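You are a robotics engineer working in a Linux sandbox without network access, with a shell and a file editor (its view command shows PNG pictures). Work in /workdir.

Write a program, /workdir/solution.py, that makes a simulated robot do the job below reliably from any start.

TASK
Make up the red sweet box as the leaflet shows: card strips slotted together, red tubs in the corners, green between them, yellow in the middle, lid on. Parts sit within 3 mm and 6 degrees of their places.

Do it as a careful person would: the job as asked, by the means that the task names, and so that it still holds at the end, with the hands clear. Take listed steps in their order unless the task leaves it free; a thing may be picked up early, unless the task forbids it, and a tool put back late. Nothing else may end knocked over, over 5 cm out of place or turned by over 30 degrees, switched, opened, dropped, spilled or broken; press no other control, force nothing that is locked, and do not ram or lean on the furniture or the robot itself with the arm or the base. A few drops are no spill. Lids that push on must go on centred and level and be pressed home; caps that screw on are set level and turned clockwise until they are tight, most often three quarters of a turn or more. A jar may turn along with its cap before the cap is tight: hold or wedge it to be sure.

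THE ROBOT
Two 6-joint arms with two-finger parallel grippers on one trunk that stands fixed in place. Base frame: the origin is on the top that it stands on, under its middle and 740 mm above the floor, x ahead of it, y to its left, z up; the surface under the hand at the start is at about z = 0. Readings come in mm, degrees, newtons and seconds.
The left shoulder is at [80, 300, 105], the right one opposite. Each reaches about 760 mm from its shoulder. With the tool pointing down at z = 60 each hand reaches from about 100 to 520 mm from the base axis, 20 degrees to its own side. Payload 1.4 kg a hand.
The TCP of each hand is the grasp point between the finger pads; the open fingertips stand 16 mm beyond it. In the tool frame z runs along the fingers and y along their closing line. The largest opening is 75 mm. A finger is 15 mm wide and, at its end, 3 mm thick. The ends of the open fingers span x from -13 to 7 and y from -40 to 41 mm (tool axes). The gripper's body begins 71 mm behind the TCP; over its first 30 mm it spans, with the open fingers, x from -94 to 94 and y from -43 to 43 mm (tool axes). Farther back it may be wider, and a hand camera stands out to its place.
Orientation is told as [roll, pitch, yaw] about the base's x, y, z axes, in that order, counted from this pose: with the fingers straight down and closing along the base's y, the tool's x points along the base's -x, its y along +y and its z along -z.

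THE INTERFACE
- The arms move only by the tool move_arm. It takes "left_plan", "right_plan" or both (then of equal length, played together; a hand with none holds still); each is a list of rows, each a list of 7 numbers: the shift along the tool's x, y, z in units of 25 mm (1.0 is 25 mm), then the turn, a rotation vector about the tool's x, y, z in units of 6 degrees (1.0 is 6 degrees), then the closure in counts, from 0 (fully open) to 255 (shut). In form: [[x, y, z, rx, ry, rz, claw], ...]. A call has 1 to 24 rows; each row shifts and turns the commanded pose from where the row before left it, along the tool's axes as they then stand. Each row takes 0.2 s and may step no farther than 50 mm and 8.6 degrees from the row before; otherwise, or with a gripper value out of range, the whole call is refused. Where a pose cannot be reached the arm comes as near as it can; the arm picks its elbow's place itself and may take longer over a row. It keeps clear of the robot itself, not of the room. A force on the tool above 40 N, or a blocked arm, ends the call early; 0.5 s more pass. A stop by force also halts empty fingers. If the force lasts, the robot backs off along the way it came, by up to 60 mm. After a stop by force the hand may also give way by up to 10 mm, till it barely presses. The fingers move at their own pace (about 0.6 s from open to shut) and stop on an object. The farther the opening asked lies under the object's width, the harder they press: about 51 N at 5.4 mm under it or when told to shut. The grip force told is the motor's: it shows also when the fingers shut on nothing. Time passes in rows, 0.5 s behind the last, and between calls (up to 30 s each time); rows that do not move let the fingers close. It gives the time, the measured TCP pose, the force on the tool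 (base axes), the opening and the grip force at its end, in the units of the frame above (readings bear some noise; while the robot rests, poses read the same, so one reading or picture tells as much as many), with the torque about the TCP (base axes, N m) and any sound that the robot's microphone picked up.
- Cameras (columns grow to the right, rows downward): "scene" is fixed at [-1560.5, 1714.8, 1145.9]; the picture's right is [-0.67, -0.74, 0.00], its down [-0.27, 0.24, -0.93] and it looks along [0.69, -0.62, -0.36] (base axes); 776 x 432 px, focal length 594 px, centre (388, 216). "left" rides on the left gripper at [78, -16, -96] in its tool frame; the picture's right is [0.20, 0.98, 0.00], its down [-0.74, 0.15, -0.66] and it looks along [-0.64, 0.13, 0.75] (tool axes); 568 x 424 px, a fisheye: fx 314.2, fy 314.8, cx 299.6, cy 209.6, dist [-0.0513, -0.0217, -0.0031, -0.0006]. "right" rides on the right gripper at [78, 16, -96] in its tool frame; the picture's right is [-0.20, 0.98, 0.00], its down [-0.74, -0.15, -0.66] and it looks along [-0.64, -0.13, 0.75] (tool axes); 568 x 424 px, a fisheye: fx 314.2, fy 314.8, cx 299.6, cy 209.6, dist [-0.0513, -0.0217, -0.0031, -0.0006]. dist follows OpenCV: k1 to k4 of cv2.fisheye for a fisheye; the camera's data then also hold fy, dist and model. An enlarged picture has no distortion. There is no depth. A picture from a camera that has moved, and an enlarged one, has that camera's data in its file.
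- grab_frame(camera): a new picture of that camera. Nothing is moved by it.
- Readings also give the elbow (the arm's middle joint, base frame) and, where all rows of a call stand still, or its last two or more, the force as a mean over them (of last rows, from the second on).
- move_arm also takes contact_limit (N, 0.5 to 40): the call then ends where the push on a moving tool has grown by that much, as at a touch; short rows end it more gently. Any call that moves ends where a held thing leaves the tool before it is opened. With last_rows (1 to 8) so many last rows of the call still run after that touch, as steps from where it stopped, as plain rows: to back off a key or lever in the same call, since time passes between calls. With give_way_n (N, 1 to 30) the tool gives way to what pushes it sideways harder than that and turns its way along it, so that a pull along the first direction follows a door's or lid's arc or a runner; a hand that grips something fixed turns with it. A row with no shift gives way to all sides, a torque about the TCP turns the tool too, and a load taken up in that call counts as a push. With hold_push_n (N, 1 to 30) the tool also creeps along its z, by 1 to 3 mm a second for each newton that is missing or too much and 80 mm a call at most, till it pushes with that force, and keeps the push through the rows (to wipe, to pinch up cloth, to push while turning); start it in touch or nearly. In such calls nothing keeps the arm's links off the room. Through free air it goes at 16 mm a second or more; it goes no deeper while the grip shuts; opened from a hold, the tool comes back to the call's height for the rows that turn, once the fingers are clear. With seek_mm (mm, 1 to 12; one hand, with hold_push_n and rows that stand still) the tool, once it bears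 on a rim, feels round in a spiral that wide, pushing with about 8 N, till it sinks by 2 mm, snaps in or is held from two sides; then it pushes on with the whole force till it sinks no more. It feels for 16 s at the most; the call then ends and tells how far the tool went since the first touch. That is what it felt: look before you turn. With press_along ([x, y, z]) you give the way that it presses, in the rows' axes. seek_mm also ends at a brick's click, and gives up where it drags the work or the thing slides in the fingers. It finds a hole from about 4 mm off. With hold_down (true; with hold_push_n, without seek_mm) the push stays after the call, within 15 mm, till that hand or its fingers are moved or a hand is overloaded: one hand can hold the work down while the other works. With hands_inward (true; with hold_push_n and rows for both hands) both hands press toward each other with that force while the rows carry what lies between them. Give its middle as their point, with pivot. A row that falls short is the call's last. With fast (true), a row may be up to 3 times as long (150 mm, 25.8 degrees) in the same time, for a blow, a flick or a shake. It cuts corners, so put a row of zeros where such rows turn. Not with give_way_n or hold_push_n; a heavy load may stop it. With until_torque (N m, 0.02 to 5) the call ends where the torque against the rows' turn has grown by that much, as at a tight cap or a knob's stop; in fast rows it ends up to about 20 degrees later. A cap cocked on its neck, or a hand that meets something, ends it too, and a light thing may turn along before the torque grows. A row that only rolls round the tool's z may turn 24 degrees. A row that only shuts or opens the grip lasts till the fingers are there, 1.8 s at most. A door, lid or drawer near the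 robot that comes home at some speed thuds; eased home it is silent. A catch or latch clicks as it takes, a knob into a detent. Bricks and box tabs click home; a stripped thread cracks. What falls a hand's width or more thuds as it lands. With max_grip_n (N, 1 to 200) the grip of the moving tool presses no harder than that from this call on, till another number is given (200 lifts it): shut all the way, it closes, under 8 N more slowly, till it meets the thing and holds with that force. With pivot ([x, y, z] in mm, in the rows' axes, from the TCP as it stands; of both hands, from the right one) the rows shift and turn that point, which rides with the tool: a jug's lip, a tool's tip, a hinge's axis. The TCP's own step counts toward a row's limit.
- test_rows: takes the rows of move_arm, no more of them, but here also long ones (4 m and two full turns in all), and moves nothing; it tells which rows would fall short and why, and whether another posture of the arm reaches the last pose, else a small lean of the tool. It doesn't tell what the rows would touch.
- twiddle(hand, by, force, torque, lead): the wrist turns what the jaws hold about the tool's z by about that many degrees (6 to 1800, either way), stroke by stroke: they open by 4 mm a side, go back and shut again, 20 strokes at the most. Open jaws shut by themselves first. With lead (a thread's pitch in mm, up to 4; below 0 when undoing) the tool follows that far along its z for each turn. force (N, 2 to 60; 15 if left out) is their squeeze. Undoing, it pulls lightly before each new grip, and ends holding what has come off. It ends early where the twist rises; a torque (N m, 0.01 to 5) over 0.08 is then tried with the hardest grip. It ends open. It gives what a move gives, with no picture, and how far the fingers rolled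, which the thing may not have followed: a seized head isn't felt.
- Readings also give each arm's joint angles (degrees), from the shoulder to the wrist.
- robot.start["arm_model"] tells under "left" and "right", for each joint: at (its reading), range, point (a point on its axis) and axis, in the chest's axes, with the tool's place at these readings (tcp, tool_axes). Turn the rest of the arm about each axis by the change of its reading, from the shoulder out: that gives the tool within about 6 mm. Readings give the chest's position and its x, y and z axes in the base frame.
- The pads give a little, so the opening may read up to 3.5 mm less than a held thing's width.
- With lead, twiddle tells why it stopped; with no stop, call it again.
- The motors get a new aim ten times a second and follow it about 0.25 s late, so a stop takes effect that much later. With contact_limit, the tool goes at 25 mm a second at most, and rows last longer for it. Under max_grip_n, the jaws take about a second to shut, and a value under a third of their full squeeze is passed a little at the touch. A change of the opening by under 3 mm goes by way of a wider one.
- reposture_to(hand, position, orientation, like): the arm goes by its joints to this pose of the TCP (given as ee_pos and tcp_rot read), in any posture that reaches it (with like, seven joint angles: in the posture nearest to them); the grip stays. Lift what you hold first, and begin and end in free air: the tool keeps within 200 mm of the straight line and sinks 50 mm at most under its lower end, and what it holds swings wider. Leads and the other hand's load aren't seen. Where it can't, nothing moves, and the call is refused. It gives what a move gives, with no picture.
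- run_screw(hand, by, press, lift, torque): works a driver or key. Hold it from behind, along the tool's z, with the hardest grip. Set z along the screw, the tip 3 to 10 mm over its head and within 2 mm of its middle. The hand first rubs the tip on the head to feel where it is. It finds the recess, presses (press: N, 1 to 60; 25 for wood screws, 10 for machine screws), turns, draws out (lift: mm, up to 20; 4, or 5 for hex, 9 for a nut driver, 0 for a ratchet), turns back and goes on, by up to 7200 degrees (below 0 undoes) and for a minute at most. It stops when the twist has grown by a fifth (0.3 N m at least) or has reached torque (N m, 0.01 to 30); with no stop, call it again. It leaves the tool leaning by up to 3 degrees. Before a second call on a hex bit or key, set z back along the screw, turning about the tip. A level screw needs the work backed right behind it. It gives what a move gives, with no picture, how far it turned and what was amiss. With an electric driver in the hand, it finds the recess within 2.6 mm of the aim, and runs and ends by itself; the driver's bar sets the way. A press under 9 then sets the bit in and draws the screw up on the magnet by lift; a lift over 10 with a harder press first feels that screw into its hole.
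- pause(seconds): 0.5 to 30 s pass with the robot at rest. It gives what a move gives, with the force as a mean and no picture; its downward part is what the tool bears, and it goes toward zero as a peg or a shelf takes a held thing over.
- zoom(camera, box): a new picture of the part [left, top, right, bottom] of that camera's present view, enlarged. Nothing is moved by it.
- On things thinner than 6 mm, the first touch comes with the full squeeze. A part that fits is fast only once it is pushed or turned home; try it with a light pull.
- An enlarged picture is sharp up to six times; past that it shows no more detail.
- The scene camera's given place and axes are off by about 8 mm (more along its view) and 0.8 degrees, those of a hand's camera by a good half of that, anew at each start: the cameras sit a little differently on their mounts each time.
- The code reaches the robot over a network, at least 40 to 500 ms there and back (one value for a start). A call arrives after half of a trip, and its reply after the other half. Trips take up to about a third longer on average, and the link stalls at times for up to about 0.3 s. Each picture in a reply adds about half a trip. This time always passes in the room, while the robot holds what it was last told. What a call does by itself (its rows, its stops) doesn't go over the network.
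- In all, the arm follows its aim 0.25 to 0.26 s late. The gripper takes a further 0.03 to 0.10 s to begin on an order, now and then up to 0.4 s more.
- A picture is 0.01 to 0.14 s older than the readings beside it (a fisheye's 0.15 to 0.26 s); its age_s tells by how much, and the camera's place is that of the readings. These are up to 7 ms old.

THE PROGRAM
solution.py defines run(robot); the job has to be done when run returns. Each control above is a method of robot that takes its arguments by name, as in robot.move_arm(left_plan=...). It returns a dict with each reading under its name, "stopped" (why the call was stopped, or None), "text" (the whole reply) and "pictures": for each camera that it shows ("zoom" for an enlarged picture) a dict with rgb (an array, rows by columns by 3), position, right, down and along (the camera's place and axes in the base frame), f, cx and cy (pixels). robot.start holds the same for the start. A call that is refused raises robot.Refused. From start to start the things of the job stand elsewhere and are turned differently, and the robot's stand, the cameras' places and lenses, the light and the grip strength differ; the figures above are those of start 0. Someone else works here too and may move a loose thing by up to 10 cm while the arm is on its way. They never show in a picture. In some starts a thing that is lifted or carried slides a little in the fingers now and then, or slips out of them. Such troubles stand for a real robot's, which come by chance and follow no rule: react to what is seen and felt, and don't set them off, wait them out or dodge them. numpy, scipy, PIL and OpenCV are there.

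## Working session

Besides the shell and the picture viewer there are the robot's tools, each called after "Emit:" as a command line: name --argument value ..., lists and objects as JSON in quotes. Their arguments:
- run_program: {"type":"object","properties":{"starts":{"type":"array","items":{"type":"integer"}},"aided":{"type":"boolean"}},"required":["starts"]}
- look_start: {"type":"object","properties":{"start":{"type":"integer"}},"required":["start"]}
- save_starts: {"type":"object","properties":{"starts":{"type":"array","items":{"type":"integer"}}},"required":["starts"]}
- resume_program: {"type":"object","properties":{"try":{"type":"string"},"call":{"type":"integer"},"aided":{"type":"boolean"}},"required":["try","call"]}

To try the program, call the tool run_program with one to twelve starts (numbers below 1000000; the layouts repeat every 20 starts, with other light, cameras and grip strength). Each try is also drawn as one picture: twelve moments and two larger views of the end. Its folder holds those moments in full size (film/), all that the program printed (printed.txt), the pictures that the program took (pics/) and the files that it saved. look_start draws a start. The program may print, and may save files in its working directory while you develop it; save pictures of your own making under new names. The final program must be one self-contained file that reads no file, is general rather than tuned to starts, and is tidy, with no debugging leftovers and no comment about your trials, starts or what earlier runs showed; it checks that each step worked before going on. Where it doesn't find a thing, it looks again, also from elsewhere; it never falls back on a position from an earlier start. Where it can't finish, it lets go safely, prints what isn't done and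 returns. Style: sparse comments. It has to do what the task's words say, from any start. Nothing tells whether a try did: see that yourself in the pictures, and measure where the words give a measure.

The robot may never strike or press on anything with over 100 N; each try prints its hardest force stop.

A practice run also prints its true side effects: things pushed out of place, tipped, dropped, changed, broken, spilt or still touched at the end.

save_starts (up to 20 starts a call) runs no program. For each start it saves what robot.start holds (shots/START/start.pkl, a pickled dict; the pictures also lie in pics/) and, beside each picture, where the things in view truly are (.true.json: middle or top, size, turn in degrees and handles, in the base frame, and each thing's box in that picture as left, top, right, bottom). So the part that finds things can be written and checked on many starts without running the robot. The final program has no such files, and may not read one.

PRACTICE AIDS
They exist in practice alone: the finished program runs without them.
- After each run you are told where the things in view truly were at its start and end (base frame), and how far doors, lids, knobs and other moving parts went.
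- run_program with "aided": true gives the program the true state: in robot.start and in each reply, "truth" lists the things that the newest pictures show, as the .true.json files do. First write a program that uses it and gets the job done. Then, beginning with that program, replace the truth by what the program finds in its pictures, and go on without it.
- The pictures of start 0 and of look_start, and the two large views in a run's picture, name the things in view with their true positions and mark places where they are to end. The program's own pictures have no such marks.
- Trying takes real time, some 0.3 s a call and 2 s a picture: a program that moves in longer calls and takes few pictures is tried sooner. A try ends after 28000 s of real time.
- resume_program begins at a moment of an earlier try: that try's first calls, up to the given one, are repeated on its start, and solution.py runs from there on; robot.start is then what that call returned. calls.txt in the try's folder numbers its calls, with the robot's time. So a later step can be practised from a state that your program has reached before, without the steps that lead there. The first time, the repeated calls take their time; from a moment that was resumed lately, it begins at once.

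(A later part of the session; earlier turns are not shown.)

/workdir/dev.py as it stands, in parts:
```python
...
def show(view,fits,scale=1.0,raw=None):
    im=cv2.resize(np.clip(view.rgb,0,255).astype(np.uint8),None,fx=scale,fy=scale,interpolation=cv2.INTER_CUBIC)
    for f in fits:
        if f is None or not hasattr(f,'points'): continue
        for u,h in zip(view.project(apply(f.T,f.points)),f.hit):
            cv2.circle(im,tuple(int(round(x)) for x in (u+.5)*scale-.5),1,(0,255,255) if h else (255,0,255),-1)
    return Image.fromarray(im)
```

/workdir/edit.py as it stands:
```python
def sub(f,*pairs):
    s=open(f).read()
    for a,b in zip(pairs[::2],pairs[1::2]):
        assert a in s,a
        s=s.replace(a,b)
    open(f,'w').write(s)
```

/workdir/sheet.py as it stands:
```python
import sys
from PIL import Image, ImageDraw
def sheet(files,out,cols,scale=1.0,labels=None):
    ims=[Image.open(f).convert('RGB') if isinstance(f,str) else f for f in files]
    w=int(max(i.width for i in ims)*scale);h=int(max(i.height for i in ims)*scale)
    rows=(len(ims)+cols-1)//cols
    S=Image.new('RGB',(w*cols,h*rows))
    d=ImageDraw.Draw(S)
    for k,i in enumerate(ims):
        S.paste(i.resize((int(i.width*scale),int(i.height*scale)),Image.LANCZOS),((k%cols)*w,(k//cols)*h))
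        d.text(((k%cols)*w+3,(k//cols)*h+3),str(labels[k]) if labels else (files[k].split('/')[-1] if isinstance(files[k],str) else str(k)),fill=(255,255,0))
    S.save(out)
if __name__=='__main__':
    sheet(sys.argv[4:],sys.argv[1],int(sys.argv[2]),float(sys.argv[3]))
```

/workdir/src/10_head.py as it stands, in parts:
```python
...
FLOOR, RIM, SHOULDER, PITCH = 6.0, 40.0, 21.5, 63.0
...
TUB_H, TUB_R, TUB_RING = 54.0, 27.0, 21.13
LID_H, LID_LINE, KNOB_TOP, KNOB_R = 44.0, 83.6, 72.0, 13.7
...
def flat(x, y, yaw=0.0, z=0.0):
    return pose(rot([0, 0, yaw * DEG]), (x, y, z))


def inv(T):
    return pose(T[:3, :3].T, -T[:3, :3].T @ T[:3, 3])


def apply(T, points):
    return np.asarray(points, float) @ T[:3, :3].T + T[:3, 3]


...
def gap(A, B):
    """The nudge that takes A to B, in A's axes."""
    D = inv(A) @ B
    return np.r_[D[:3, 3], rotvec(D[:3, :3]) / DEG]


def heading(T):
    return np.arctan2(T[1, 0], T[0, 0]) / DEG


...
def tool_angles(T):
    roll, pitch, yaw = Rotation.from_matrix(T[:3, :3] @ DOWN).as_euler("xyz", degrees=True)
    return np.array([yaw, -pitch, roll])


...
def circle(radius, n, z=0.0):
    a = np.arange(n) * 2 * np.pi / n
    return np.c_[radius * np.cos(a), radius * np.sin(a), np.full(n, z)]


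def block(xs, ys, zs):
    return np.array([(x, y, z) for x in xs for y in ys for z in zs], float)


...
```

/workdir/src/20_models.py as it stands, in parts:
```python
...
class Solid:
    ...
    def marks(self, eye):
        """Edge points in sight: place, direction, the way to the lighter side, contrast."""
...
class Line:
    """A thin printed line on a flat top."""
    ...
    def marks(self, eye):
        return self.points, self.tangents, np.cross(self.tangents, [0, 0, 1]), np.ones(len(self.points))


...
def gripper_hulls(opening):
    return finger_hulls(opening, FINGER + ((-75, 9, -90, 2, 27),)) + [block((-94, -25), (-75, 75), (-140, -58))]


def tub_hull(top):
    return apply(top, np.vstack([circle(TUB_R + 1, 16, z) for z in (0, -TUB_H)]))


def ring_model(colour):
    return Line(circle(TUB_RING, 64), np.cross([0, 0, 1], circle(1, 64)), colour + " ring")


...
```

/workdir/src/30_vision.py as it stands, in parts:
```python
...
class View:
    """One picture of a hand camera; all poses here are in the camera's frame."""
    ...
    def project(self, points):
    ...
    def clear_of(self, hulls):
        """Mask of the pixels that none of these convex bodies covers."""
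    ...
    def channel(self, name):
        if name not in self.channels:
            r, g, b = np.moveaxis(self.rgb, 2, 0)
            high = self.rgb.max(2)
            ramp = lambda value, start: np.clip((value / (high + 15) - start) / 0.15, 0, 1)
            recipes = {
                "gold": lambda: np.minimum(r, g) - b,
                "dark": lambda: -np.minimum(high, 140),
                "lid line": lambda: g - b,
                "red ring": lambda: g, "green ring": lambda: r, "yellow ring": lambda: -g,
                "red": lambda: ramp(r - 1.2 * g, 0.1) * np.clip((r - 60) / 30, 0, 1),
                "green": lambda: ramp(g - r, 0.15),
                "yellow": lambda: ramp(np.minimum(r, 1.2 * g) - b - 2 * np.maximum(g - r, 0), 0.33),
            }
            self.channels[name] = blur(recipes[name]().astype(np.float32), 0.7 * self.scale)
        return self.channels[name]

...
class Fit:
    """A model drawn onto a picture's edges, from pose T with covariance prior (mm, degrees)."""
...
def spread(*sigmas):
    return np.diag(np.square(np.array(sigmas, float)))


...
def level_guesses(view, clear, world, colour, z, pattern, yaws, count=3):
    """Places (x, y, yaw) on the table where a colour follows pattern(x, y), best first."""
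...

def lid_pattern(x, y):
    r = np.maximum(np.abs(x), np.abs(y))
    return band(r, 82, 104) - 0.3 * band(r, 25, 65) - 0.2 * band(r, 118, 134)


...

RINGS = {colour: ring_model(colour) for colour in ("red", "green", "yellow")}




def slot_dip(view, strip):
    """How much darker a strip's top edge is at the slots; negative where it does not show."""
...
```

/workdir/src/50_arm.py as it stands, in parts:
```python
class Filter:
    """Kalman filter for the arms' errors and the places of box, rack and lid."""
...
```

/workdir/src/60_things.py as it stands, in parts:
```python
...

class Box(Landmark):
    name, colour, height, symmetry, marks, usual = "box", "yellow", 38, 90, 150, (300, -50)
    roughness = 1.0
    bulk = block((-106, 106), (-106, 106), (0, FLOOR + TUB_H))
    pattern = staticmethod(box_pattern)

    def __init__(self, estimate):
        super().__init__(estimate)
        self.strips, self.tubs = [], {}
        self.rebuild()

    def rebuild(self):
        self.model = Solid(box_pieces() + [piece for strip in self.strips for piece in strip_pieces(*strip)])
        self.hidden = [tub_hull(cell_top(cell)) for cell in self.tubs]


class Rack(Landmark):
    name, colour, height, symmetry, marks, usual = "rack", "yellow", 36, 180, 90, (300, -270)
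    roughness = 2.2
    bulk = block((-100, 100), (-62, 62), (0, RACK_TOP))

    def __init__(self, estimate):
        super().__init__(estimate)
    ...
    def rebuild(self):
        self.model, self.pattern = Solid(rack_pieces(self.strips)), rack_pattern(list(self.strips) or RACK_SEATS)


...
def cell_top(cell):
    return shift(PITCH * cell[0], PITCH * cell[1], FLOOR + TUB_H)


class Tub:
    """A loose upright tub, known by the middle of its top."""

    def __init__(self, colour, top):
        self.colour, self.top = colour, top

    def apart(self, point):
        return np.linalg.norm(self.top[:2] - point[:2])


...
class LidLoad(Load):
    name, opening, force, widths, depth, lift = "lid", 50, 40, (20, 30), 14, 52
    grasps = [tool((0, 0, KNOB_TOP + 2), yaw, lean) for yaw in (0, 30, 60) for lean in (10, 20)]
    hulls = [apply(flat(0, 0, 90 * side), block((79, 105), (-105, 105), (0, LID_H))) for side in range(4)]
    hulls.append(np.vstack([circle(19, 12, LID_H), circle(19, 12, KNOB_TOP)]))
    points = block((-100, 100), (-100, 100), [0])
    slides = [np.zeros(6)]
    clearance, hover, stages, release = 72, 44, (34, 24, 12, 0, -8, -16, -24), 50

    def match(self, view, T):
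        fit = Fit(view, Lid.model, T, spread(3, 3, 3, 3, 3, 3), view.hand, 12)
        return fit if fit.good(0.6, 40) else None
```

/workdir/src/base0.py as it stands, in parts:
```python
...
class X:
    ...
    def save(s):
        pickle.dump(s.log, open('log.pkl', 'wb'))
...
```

```bash
cd /workdir; cat src/80_steps.py src/95_debug.py
```

```text
# ---------------------------------------------------------------- the steps

CELLS = {(i, j): ("yellow", "green", "red")[abs(i) + abs(j)] for i in (-1, 0, 1) for j in (-1, 0, 1)}
TUB_YAWS = [flat(0, 0, 45 * k + turn) for k in (1, 3, 5, 7) for turn in (0, -12, 12, 45)]


class Job(Bench):
    def find_fingers(self, arm):
        for _ in range(3):
            arm.grip(75)
            fit = fit_fingers(arm.view(), arm.opening, arm.mount)
            if fit.good(0.75, 100):
                arm.mount = fit.T
                return
            next(self.lookouts(arm, np.random.uniform(-500, 500, 2)))
        raise Trouble(f"the {arm.hand} camera does not show the fingers")

    def calibrate(self, arm):
        """Views of the box from several sides tell the filter how the arm is bent."""
        self.find(arm, self.box)
        for turn, lean in ((-55, 10), (55, -5), (0, 20)):
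            self.overlook(arm, self.box.place()[:2, 3], turn, lean)
            self.sight(arm, self.box)

    # ---- strips

    def read_rack(self):
        """Which strips stand slots up: their top edge is broken at the slots."""
        arm, rack = self.right, self.rack
        self.find(arm, rack)
        for turn in (50, -50, 0, 80):
            self.overlook(arm, rack.place()[:2, 3], turn)
            view = arm.view()
            rack.known = False
            if self.sight(arm, rack, view):
                dips = {seat: slot_dip(view, arm.world() @ rack.place() @ shift(y=seat, z=RACK_TOP))
                        for seat in RACK_SEATS}
                least, second, third, _ = sorted(dips.values())
                if least >= 0 and second < 0.2 and third > 0.33:
                    rack.strips = {seat: dip > 0.3 for seat, dip in dips.items()}
                    rack.rebuild()
                    return
        raise Trouble("the strips in the rack cannot be told apart")

    def insert_strip(self, slots_up, offset):
        rack, box, load = self.rack, self.box, StripLoad(slots_up)
        seat = max((seat for seat, kind in rack.strips.items() if kind == slots_up), key=abs)
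        turns = [flat(0, 0, 0), flat(0, 0, 180)]
        sources = [shift(y=seat, z=RACK_TOP) @ turn for turn in turns]
        seats = [flat(0, 0, 0 if slots_up else 90) @ shift(y=offset, z=RIM) @ turn for turn in turns]
        way = self.best_way(self.options(load, [rack.place() @ T for T in sources]),
                            self.options(load, [box.place() @ T for T in seats]))
        if way.score == -np.inf:
            raise Trouble("no arm reaches both rack and box")
        arm, source = way.arm, sources[way.index]
        self.take(arm, load, load.grasps[way.grasp], rack.place() @ source,
                  lambda view: rack.place() @ source if self.sight(arm, rack, view) else None)
        del rack.strips[seat]
        rack.rebuild()
        rack.disturb(1, 0.5)
        box.strips.append((slots_up, self.put(arm, box, seats)))
        box.rebuild()

    # ---- tubs

    def gather(self, cells):
        """Look around until a loose tub is known for each of these cells."""
        def enough():
            return not Counter(CELLS[cell] for cell in cells) - Counter(tub.colour for tub in self.tubs)

        spot = self.tubs[-1].top if self.tubs else np.array([250, 250])
        for arm in self.arms:
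            for _ in () if enough() else self.lookouts(arm, spot):
                self.notice_tubs(arm, arm.view())
                if enough():
                    return
        if not enough():
            raise Trouble("a tub is not to be seen")

    def choose_tub(self, cells):
        """The next move as (tub, cell, way); the cell that is hardest to serve comes first."""
        tops = {cell: self.box.place() @ cell_top(cell) for cell in CELLS if cell not in self.box.tubs}
        sources = {tub: self.options(TubLoad(tub.colour), [shift(*tub.top) @ turn for turn in TUB_YAWS])
                   for tub in self.tubs if tub.colour in {CELLS[cell] for cell in cells}}
        targets = {cell: self.options(TubLoad("red"), [T @ turn for turn in TUB_YAWS]) for cell, T in tops.items()}

        def free(cell, tub):
            return all(other is tub or other.apart(tops[cell][:3, 3]) > 52 for other in self.tubs)

        moves = []
        for cell in cells:
            ways = [(tub, cell, self.best_way(source, targets[cell])) for tub, source in sources.items()
                    if tub.colour == CELLS[cell] and free(cell, tub)]
            if ways:
                moves.append(max(ways, key=lambda move: move[2].score))
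        if not moves:
            raise Trouble("the empty cells are blocked")
        tub, cell, way = min(moves, key=lambda move: move[2].score)
        if way.score == -np.inf:
            # No arm reaches both: pass the tub on through another cell.
            relays = [(tub, via, self.best_way(source, targets[via])) for tub, source in sources.items()
                      for via in tops if tub.colour == CELLS[cell] and via != cell and free(via, None)
                      and self.best_way(targets[via], targets[cell]).score > -np.inf]
            tub, cell, way = max(relays + [(tub, cell, way)], key=lambda move: move[2].score)
        if way.score == -np.inf:
            raise Trouble(f"no arm can bring a {tub.colour} tub to its cell")
        return tub, cell, way

    def move_tub(self, cells):
        self.gather(cells)
        tub, cell, way = self.choose_tub(cells)
        arm, box, load, turn = way.arm, self.box, TubLoad(tub.colour), TUB_YAWS[way.index]
        grasp = load.grasps[way.grasp]

        def locate(view):
            self.tubs = [other for other in self.tubs if other.apart(tub.top) > 25]
            for now in self.notice_tubs(arm, view):
                place = shift(*now.top) @ turn
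                if now.colour == tub.colour and now.apart(tub.top) < 25:
                    return place if self.crowding(place @ grasp, load.opening) < np.inf else None
            return None

        self.take(arm, load, grasp, shift(*tub.top) @ turn, locate)
        self.tubs = [other for other in self.tubs if other.apart(tub.top) > 25]
        self.put(arm, box, [cell_top(cell) @ turn for turn in TUB_YAWS])
        box.tubs[cell] = tub.colour
        self.check_tubs(arm, [cell])

    def check_tubs(self, arm, cells):
        """Measure the tubs in these cells; one that sits wrong counts as loose again."""
        box = self.box
        box.rebuild()
        view = arm.view()
        if not self.sight(arm, box, view):
            self.find(arm, box)
            view = arm.view()
        for cell in cells:
            T = arm.world() @ box.place() @ cell_top(cell)
            fit = ring_fit(view, view.hand, box.tubs[cell], T, spread(4, 4, 2, 2, 2, 0.1), 10)
            miss = gap(T, fit.T) if fit else np.full(6, np.inf)
            self.miss = miss
            if box.tubs[cell] != CELLS[cell] or np.hypot(*miss[:2]) > 2 or abs(miss[2]) > 3:
                del box.tubs[cell]
                box.rebuild()
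                self.notice_tubs(arm, view)

    def fill(self, colours):
        for _ in range(20):
            cells = [cell for cell, colour in CELLS.items() if colour in colours and cell not in self.box.tubs]
            if not cells:
                return
            self.persist(self.move_tub, cells)
        raise Trouble("the tubs do not stay in their cells")

    # ---- lid

    def close_box(self):
        box, lid, load = self.box, self.lid, LidLoad()
        self.find(self.right, lid)
        turns = [flat(0, 0, 90 * k) for k in range(4)]
        seats = [shift(z=SHOULDER) @ turn for turn in turns]
        way = self.best_way(self.options(load, [lid.place() @ shift(z=SHOULDER) @ T for T in turns]),
                            self.options(load, [box.place() @ T for T in seats]))
        if way.score == -np.inf:
            raise Trouble("no arm reaches both lid and box")
        arm, turn = way.arm, turns[way.index]
        self.take(arm, load, load.grasps[way.grasp], lid.place() @ turn,
                  lambda view: lid.place() @ turn if self.sight(arm, lid, view) else None)
        self.put(arm, box, seats)
        self.overlook(arm, box.place()[:2, 3])
        self.sight(arm, box)

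    # ---- the whole

    def persist(self, step, *arguments):
        for attempts_left in range(4, -1, -1):
            try:
                return step(*arguments)
            except Trouble as trouble:
                self.trouble = trouble
                if not attempts_left or any(arm.load for arm in self.arms):
                    raise

    def run(self):
        for arm in self.arms:
            self.persist(self.find_fingers, arm)
        for arm in self.arms:
            self.persist(self.calibrate, arm)
        self.persist(self.read_rack)
        for slots_up in (True, False):
            for offset in (PITCH / 2, -PITCH / 2):
                self.persist(self.insert_strip, slots_up, offset)
        self.fill(("green", "yellow"))
        self.fill(("green", "yellow", "red"))
        self.persist(self.close_box)
        self.use(None)


def run(robot):
    Job(robot).run()


# ================= development only
import pickle, traceback, functools
from PIL import Image
np.set_printoptions(precision=1, suppress=True, linewidth=200)
D = dict(n=0, calls=0, t=0, log=[], view=None, truth=None)
def say(*a): print(f"[{D['calls']:3d} p{D['n']:<3d}]", *a)
def overlay(view, fits, tag):
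    im = np.clip(view.rgb, 0, 255).astype(np.uint8).copy()
    for f in fits:
        if f is None or not hasattr(f, 'points'): continue
        for u, h in zip(view.project(apply(f.T, f.points)), f.hit):
            cv2.circle(im, tuple(int(round(x)) for x in u), 1, (0, 255, 255) if h else (255, 0, 255), -1)
    Image.fromarray(im).save(f"ov{view.n:03d}_{tag}.jpg", quality=88)
def wrapm(cls, name):
    def deco(f):
        old = getattr(cls, name)
        setattr(cls, name, lambda self, *a, **k: f(old, self, *a, **k))
    return deco
class Spy:
    def __init__(s, r): s.r = r; s.start = r.start; s.Refused = r.Refused
    def __getattr__(s, name):
        def call(**k):
            rep = getattr(s.r, name)(**k); D['calls'] += 1; D['last'] = rep
            if rep.get('truth'): D['truth'] = rep['truth']
            if name == 'move_arm' and (rep['stopped'] or any('reach' in x for x in rep)):
                say('STOP', rep['stopped'], [(x, rep[x]) for x in rep if 'reach' in x])
            for x in rep:
                if 'sound' in x or 'hear' in x: say('SOUND', x, rep[x])
            if rep.get('pictures'): D['pic'] = list(rep['pictures'].values())[0]
            return rep
        return call
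@wrapm(Arm, 'view')
def _(old, self, *a, **k):
    v = old(self, *a, **k); D['n'] += 1; v.n = D['n']; D['view'] = v
    D['log'].append(dict(n=v.n, call=D['calls'], hand=self.hand, pic=D['pic'], mount=self.mount, where=self.where(), q=self.q, opening=self.opening, gains=v.gains,
        load=self.load and (self.load.name, self.load.T.copy()), truth=D['truth'], places={t.name: t.place() for t in (D['job'].box, D['job'].rack, D['job'].lid)},
        strips=list(D['job'].box.strips), tubs=dict(D['job'].box.tubs), rack=dict(D['job'].rack.strips)))
    return v
@wrapm(Job, 'sight')
def _(old, self, arm, thing, view=None):
    view = view or arm.view(); before = inv(arm.where()) @ thing.place()
    ok = old(self, arm, thing, view)
    if ok:
        f = self.fit; overlay(view, [f], thing.name)
        say('sight', arm.hand[0], thing.name, f'{f.share:.2f}/{f.count} surprise {self.estimate.surprise:.0f}', self.estimate.x[thing.part], 'change', gap(before, inv(arm.where()) @ thing.place()))
    else: say('sight', arm.hand[0], thing.name, 'NOT FOUND')
    return ok
@wrapm(Load, 'refit')
def _(old, self, arm, view):
    T = self.T; ok = old(self, arm, view); f = self.fit
    if ok: overlay(view, [f], 'load'); say('load', self.name, f'{f.share:.2f}/{f.count}', gap(T, self.T))
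    else: say('load', self.name, 'NOT SEEN')
    return ok
@wrapm(StripLoad, 'gripped')
def _(old, self, arm):
    T = self.T.copy(); old(self, arm); f = self.fit; overlay(D['view'], [f], 'load'); say('gripped', f'{f.share:.2f}/{f.count}', gap(T, self.T), self.T[:3, 3])
@wrapm(Arm, 'settle')
def _(old, self, T, points=FINGERTIPS, *a, **k):
    c = D['calls']; b = self.off(T, points); ok = old(self, T, points, *a, **k)
    say(f"settle {b:.1f} -> {self.off(T, points):.1f} in {D['calls'] - c}")
    return ok
@wrapm(Arm, 'line')
def _(old, self, T, step=8.0, free=True):
    ok = old(self, T, step, free)
    if step == 3:
        w = self.where(); say('push', 'z %.1f' % T[2, 3], 'miss', w[:3, 3] - T[:3, 3], gap(T, w)[3:], 'F', np.array(D['last'][self.hand + '_wrist_force']), 'lag', self.chain.inverse(self.aim) - self.q)
    return ok
@wrapm(Arm, 'grip')
def _(old, self, opening, *a, **k):
    w = self.where(); old(self, opening, *a, **k); say('grip', opening, '->', self.opening, D['last'][self.hand + '_grip_force'], 'moved', gap(w, self.where()))
@wrapm(Job, 'take')
def _(old, self, arm, load, grasp, place, *a, **k):
    say('TAKE', load.name, arm.hand, 'at', place[:3, 3], 'tool', tool_angles(place @ grasp)); return old(self, arm, load, grasp, place, *a, **k)
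@wrapm(Job, 'check_tubs')
def _(old, self, arm, cells):
    old(self, arm, cells); say('CHECK', cells, self.miss, [c in self.box.tubs for c in cells])
@wrapm(Job, 'notice_tubs')
def _(old, self, arm, view):
    seen = old(self, arm, view); say('tubs', ' '.join(f'{t.colour[0]}{t.top.round().astype(int)}'.replace(' ', ',').replace(',,', ',') for t in seen), 'known', len(self.tubs)); return seen
@wrapm(Job, 'persist')
def _(old, self, step, *a):
    def logged(*a):
        try: return step(*a)
        except Trouble as t: say('TROUBLE', t); raise
    return old(self, logged, *a)
@wrapm(Job, 'release')
def _(old, self, arm):
    say('RELEASE', arm.load.name, 'tool', tool_angles(arm.where()), 'load in box', gap(self.box.place(), arm.where() @ arm.load.T)[:5]); old(self, arm)
@wrapm(Job, '__init__')
def _(old, self, robot):
    D['job'] = self; old(self, robot)
_run = run
def run(robot):
    try: _run(Spy(robot))
    except Exception: print(traceback.format_exc())
    j = D['job']
    for a in (j.left, j.right): say(a.hand, 'offsets', j.estimate.x[a.offsets], 'footing', j.estimate.x[a.footing], 'tip', j.estimate.x[a.tip])
    pickle.dump(D['log'], open('log.pkl', 'wb'))
```

```bash
cd /workdir; cat dev.py; ls runs; ls runs/011_start6 | grep -v '^ov' ; grep -n "CHECK\|TROUBLE\|TAKE\|RELEASE" runs/011_start6/printed.txt; sed -n '/TAKE lid/,$p' runs/011_start6/printed.txt
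```

```text
import glob,pickle,time
from PIL import Image
from sheet import sheet
for _f in sorted(glob.glob('/workdir/src/[1-8]0_*.py')): exec(compile(open(_f).read(),_f,'exec'))
np.set_printoptions(precision=2,suppress=True,linewidth=170)
def campose(p):
    u,_,v=np.linalg.svd(np.array([p['right'],p['down'],p['along']]).T); return pose(u@v,p['position'])
def rpose(r,h):
    a=r[h+'_tcp_rot']; return tool(r[h+'_ee_pos'],a[2],-a[1],a[0])
def show(view,fits,scale=1.0,raw=None):
    im=cv2.resize(np.clip(view.rgb,0,255).astype(np.uint8),None,fx=scale,fy=scale,interpolation=cv2.INTER_CUBIC)
    for f in fits:
        if f is None or not hasattr(f,'points'): continue
        for u,h in zip(view.project(apply(f.T,f.points)),f.hit):
            cv2.circle(im,tuple(int(round(x)) for x in (u+.5)*scale-.5),1,(0,255,255) if h else (255,0,255),-1)
    return Image.fromarray(im)
001_start0
003_start6
004_start6
005_start19
005_start4
006_start4
006_start6
007_start4
008_start4
009_start6
010_start6
011_start6
calls.txt
film
film.png
log.pkl
pics
printed.txt
solution.py
13:[ 27 p12 ] TAKE strip right at [ 285.6 -212.5   42. ] tool [ 5.6 -0.   0. ]
31:[ 49 p19 ] RELEASE strip tool [ 3.8 -1.1  0.3] load in box [ 0.6 31.5 39.7  0.3 -0.3]
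33:[ 52 p19 ] TAKE strip right at [ 289.  -243.2   42. ] tool [ 5.5 -0.   0. ]
51:[ 73 p26 ] RELEASE strip tool [ 3.8 -0.8 -0. ] load in box [ -0.5 -31.9  39.4  -0.1   0.1]
53:[ 76 p26 ] TAKE strip right at [ 294.9 -303.7   42. ] tool [ 5.2 -0.   0. ]
71:[105 p33 ] RELEASE strip tool [93.7 -0.5  0.1] load in box [-31.8   0.5  39.    0.    0. ]
73:[108 p33 ] TAKE strip right at [ 291.6 -274.1   42. ] tool [ 4.9 -0.   0. ]
91:[129 p40 ] RELEASE strip tool [93.4 -1.2 -0.1] load in box [31.7  0.2 38.7  0.  -0. ]
94:[136 p41 ] TAKE green tub left at [393.9 313.8  57.6] tool [-0. 20. -0.]
110:[156 p45 ] RELEASE green tub tool [-41.1  20.6  -0.7] load in box [62.7  0.  59.8 -0.  -0.1]
113:[160 p46 ] CHECK [(1, 0)] [ 0.2 -0.2 -0.1  0.  -0.  -0. ] [True]
114:[160 p46 ] TAKE green tub left at [306.9 233.3  57.1] tool [-0. 20. -0.]
132:[184 p51 ] RELEASE green tub tool [-52.7  20.3  -0.5] load in box [  0.9 -63.7  60.9   0.   -0.3]
135:[188 p52 ] CHECK [(0, -1)] [ 0.8 -1.  -0.1 -0.1  0.2  0. ] [True]
136:[188 p52 ] TAKE yellow tub left at [309.7 317.6  59.1] tool [-0. 10.  0.]
152:[208 p56 ] RELEASE yellow tub tool [-40.9  10.6  -0.3] load in box [ 0.1 -1.4 61.3 -0.2 -0.4]
156:[212 p57 ] CHECK [(0, 0)] [ 0.7 -2.1 -0.1  0.1  0.3  0. ] [False]
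157:[212 p57 ] TAKE yellow tub right at [299.5 -48.   59.9] tool [45. 10.  0.]
173:[234 p61 ] RELEASE yellow tub tool [139.3  10.2  -0.2] load in box [-0.9  0.8 59.5  0.1 -0. ]
176:[238 p62 ] CHECK [(0, 0)] [-0.6  1.2 -0.1 -0.1  0.   0. ] [True]
177:[238 p62 ] TAKE green tub left at [226.  321.5  59.2] tool [33. 10.  0.]
190:[258 p65 ] RELEASE green tub tool [-29.    8.9   0. ] load in box [-62.2   0.3  59.7   0.    0. ]
193:[262 p66 ] CHECK [(-1, 0)] [ 0.3 -0.   0.1 -0.   0.1  0. ] [True]
194:[262 p66 ] TAKE green tub left at [391.6 230.7  57.6] tool [-33.  -0.   0.]
209:[280 p70 ] RELEASE green tub tool [-53.1   0.5  -0.4] load in box [-0.6 62.7 59.8 -0.1 -0.1]
212:[284 p71 ] CHECK [(0, 1)] [-0.1 -0.1  0.   0.1  0.  -0. ] [True]
213:[284 p71 ] TAKE red tub left at [221.6 162.1  59.5] tool [-33.  10.   0.]
231:[305 p76 ] RELEASE red tub tool [-41.   10.3  -0.1] load in box [-62.9  62.4  59.8  -0.1  -0.2]
234:[309 p77 ] CHECK [(-1, 1)] [ 0.4 -0.3  0.3 -0.2  0.2 -0. ] [True]
235:[309 p77 ] TAKE red tub left at [305.9 151.   60.4] tool [-33.  20.   0.]
251:[337 p81 ] RELEASE red tub tool [-130.9   20.1   -0.3] load in box [-63.5 -63.   60.1  -0.   -0.1]
254:[341 p82 ] CHECK [(-1, -1)] [-1.2 -0.7 -0.1  0.3  0.3 -0. ] [True]
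255:[341 p82 ] TAKE red tub left at [381.9 162.3  59.6] tool [-33.  20.   0.]
273:[363 p87 ] RELEASE red tub tool [-40.5  20.4  -0.3] load in box [ 63.  -63.3  60.3   0.    0. ]
276:[367 p88 ] CHECK [(1, -1)] [ 0.3  0.  -0.2 -0.1  0.3 -0. ] [True]
277:[367 p88 ] TAKE red tub left at [223.5 236.8  60.1] tool [-0. -0.  0.]
299:[402 p97 ] RELEASE red tub tool [48.9 -0.4 -0.7] load in box [64.  63.8 59.9 -0.4 -0.1]
303:[410 p100] CHECK [(1, 1)] [ 1.9  0.6 -0.   0.2  0.1  0. ] [True]
305:[414 p101] TAKE lid right at [ 430.4 -519.1    0. ] tool [-35.9  20.   -0. ]
325:[452 p115] TROUBLE the box is not to be seen
[414 p101] TAKE lid right at [ 430.4 -519.1    0. ] tool [-35.9  20.   -0. ]
[416 p101] grip 50 -> 49.9 0.1 moved [-0.   0.3  0.4  0.   0.  -0. ]
[417 p102] sight r lid 1.00/127 surprise 3 [ 429.6 -520.    -6.2] change [-0.8 -1.3  0.5 -0.2  0.2  0. ]
[418 p102] settle 11.0 -> 0.5 in 1
[420 p103] sight r lid 1.00/128 surprise 9 [ 428.8 -521.1   -6.4] change [-0.9 -1.1  0.4  0.   0.  -0. ]
[426 p103] settle 2.7 -> 1.4 in 6
[427 p104] sight r lid 1.00/126 surprise 15 [ 429.1 -520.6   -6.3] change [ 0.3  0.9  0.2  0.  -0.   0.1]
[429 p104] grip 0 -> 27.0 33.5 moved [-0.2  0.2  0.1 -0.1 -0.1 -0. ]
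[432 p105] load lid 0.90/112 [-0.5 -0.7  0.3 -0.3  0.2 -2.3]
[432 p105] sight r box NOT FOUND
[434 p106] sight r box NOT FOUND
[436 p107] sight r box NOT FOUND
[438 p108] sight r box NOT FOUND
[440 p109] sight r box NOT FOUND
[442 p110] sight r box NOT FOUND
[444 p111] sight r box NOT FOUND
[446 p112] sight r box NOT FOUND
[448 p113] sight r box NOT FOUND
[450 p114] sight r box NOT FOUND
[452 p115] sight r box NOT FOUND
[452 p115] TROUBLE the box is not to be seen
Traceback (most recent call last):
  File "solution.py", line 1458, in run
    try: _run(Spy(robot))
         ~~~~^^^^^^^^^^^^
  File "solution.py", line 1362, in run
    Job(robot).run()
    ~~~~~~~~~~~~~~^^
  File "solution.py", line 1357, in run
    self.persist(self.close_box)
    ~~~~~~~~~~~~^^^^^^^^^^^^^^^^
  File "solution.py", line 1381, in <lambda>
    setattr(cls, name, lambda self, *a, **k: f(old, self, *a, **k))
                                             ~^^^^^^^^^^^^^^^^^^^^
  File "solution.py", line 1449, in _
    return old(self, logged, *a)
  File "solution.py", line 1340, in persist
    return step(*arguments)
  File "solution.py", line 1447, in logged
    try: return step(*a)
                ~~~~^^^^
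  File "solution.py", line 1331, in close_box
    self.put(arm, box, seats)
    ~~~~~~~~^^^^^^^^^^^^^^^^^
  File "solution.py", line 1143, in put
    self.find(arm, thing)
    ~~~~~~~~~^^^^^^^^^^^^
  File "solution.py", line 1012, in find
    raise Trouble(f"the {thing.name} is not to be seen")
<run_path>.Trouble: the box is not to be seen

[452 p115] left offsets [-0.5 -0.2  0.1  1.2  0.6  2.9] footing [-4.4  0.2 -0.6] tip [-1.1  0.5  0.8  0.3  0.1 -0.1]
[452 p115] right offsets [-0.5  0.8  0.  -1.1 -2.3 -1.3] footing [-0.1 -0.2 -1. ] tip [-0.9  0.  -1.1 -0.3  0.  -0. ]
```

```bash
cd /workdir; cat > t24.py <<'E'
from dev import *
log=pickle.load(open('runs/011_start6/log.pkl','rb'))
e=[x for x in log if x['n']==105][0]
v=View(e['pic'])
box=Box(Filter()); box.strips=e['strips']; box.tubs=e['tubs']; box.rebuild()
world=e['mount']@inv(e['where']); T=world@e['places']['box']
hand=v.clear_of([apply(e['mount'],h) for h in gripper_hulls(e['opening'])])
held=[apply(e['mount']@e['load'][1],h) for h in LidLoad.hulls]
clear=hand&v.clear_of(held)&v.clear_of([apply(T,h) for h in box.hidden])
im=np.clip(v.rgb,0,255).astype(np.uint8)
im2=im.copy(); im2[clear==0]//=3
P=box.model.marks(inv(T)[:3,3])[0]
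for u in v.project(apply(T,P)): cv2.circle(im2,tuple(int(round(x)) for x in u),1,(0,255,255),-1)
Image.fromarray(np.hstack([cv2.resize(im,None,fx=1.4,fy=1.4,interpolation=cv2.INTER_CUBIC),cv2.resize(im2,None,fx=1.4,fy=1.4)])).save('tmp/a.jpg',quality=90)
print(tool_angles(e['where']), e['where'][:3,3])
E
python3 t24.py
```

```text
[63.89 18.21 -0.36] [294.22 -51.17 138.54]
```

View /workdir/tmp/a.jpg

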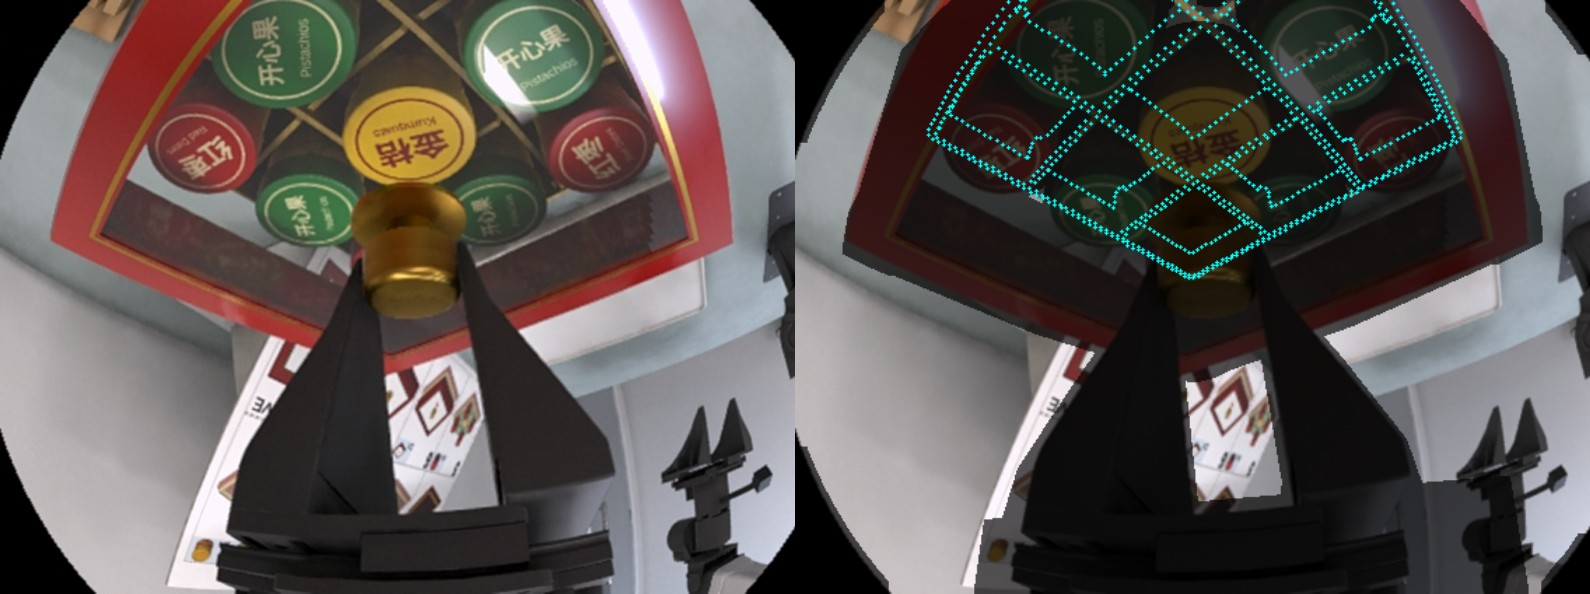

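```bash
cd /workdir; cat > e1.py <<'E'
from edit import sub
sub('src/30_vision.py','''                "lid line": lambda: g - b,
''','''                "lid line": lambda: g - b,
                "pale": lambda: np.minimum(r, g),
''','''def lid_pattern(x, y):''','''def cross_pattern(x, y):
    """The green tubs of the filled box."""
    x, y = np.abs(x), np.abs(y)
    arms = np.hypot(np.maximum(x, y) - PITCH, np.minimum(x, y)) < TUB_R
    return arms - 0.2 * (~arms & (np.maximum(x, y) < 95))


def lid_pattern(x, y):''','''RINGS = {colour: ring_model(colour) for colour in ("red", "green", "yellow")}




''','''RINGS = {colour: ring_model([(0, 0, 0)], colour + " ring") for colour in ("red", "green", "yellow")}


''')
sub('src/20_models.py','''def ring_model(colour):
    return Line(circle(TUB_RING, 64), np.cross([0, 0, 1], circle(1, 64)), colour + " ring")
''','''def ring_model(tops, channel):
    return Line(np.vstack([circle(TUB_RING, 64) + top for top in tops]),
                np.tile(np.cross([0, 0, 1], circle(1, 64)), (len(tops), 1)), channel)


def lid_hulls():
    """The opaque parts of the lid; short pieces follow the fisheye's bend."""
    walls = [apply(flat(0, 0, 90 * side), hull) for side in range(4) for y in range(-105, 105, 30)
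             for hull in (block((80, 104), (y, y + 30), (LID_H - 3, LID_H)), block((98, 104), (y, y + 30), (0, LID_H)))]
    return walls + [np.vstack([circle(18, 12, LID_H), circle(14, 12, KNOB_TOP)])]
''')
sub('src/60_things.py','''class Box(Landmark):
    name, colour, height, symmetry, marks, usual = "box", "yellow", 38, 90, 150, (300, -50)
    roughness = 1.0
    bulk = block((-106, 106), (-106, 106), (0, FLOOR + TUB_H))
    pattern = staticmethod(box_pattern)
''','''class Box(Landmark):
    name, symmetry, marks, usual, roughness = "box", 90, 150, (300, -50), 1.0
    bulk = block((-106, 106), (-106, 106), (0, FLOOR + TUB_H))
''','''        self.hidden = [tub_hull(cell_top(cell)) for cell in self.tubs]
''','''        self.hidden = [tub_hull(cell_top(cell)) for cell in self.tubs]
        self.colour, self.height, self.pattern = "yellow", 38, box_pattern

    def know_by_tubs(self):
        """Through the lid's window only the tubs show."""
        self.model = ring_model([tub.top for tub in self.tubs.values() if tub.colour != "yellow"], "pale")
        self.hidden = []
        self.colour, self.height, self.pattern = "green", FLOOR + TUB_H, cross_pattern
''','''    """A loose upright tub, known by the middle of its top."""''','''    """An upright tub, known by the middle of its top."""''','''    hulls = [apply(flat(0, 0, 90 * side), block((79, 105), (-105, 105), (0, LID_H))) for side in range(4)]
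    hulls.append(np.vstack([circle(19, 12, LID_H), circle(19, 12, KNOB_TOP)]))
''','''    hulls = lid_hulls()
''')
E
python3 e1.py; cat > t25.py <<'E'
from dev import *
log=pickle.load(open('runs/011_start6/log.pkl','rb'))
ims=[]
for n in (98,99,100,105,106,107,108):
    e=[x for x in log if x['n']==n][0]
    v=View(e['pic'])
    box=Box(Filter()); box.strips=e['strips']; box.tubs={c:Tub(k,cell_top(c)[:3,3]) for c,k in e['tubs'].items()}; box.know_by_tubs()
    world=e['mount']@inv(e['where']); T=world@e['places']['box']
    hand=v.clear_of([apply(e['mount'],h) for h in gripper_hulls(e['opening'])])
    t=time.time()
    held=[apply(e['mount']@e['load'][1],h) for h in LidLoad.hulls] if e['load'] else []
    clear=hand&v.clear_of(held)
    f=Fit(v,box.model,T,spread(6,6,4,1,1,2),clear,12)
    print(n,f.share,f.count,gap(T,f.T),time.time()-t, np.sqrt(np.diag(np.linalg.inv(f.info+1e-6*np.eye(6)))))
    print('   ',np.array(level_guesses(v,clear,world,box.colour,box.height,box.pattern,np.arange(-45,45,5)+heading(e['places']['box']))).ravel(), e['places']['box'][:2,3],heading(e['places']['box']))
    if n in(105,106):
        v.rgb[clear==0]/=2; ims.append(np.array(show(v,[f])))
Image.fromarray(np.hstack(ims)).save('tmp/a.jpg',quality=90)
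E
python3 t25.py
```

```text
98 0.75 192 [ 0.76  1.37 -2.15  1.95 -1.13  0.5 ] 0.0392613410949707 [0.1  0.18 0.19 0.19 0.11 0.05]
    [296.   -46.     3.82 356.    18.     3.82 316.   -50.    18.82] [298.12 -47.57] 3.8171166462857467
99 0.7149643705463183 301 [-0.54 -0.15 -0.46 -0.23  0.28 -0.11] 0.045664310455322266 [0.11 0.13 0.13 0.09 0.09 0.05]
    [296.   -46.     3.82 228.    14.     3.82 276.   -42.    -1.18] [298.12 -47.57] 3.8171166462857467
100 0.7125890736342043 300 [ 0.07 -0.38 -0.37 -0.16  0.22 -0.08] 0.043463945388793945 [0.11 0.13 0.13 0.09 0.09 0.05]
    [296.  -46.    3.8 228.   14.    3.8 276.  -42.   -1.2] [297.78 -47.31] 3.796755232797394
105 0.7206349206349206 227 [0.6  0.87 0.41 0.09 0.19 0.14] 0.0413355827331543 [0.13 0.13 0.12 0.09 0.1  0.06]
    [ 296.    -46.      3.71  364.   -102.      8.71  368.    -82.     18.71] [297.19 -47.08] 3.714576540102781
106 0.6759581881533101 194 [-0.3  -0.85  1.33 -0.13  0.63  0.2 ] 0.0423734188079834 [0.26 0.16 0.16 0.11 0.14 0.08]
    [ 240.   -114.      3.71  300.    -46.      3.71  364.    -90.     18.71] [297.19 -47.08] 3.714576540102781
107 0.7861271676300579 136 [-0.75  0.78  1.84  0.18 -0.1  -0.42] 0.030783653259277344 [0.29 0.22 0.19 0.14 0.15 0.09]
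    [296.   -46.     3.71 232.    10.     3.71 212.     6.    18.71] [297.19 -47.08] 3.714576540102781
108 1.0 85 [ 0.88 -0.57 -0.41 -0.12 -0.31 -0.95] 0.02912735939025879 [0.73 0.73 0.48 0.37 0.44 0.35]
    [] [297.19 -47.08] 3.714576540102781
```

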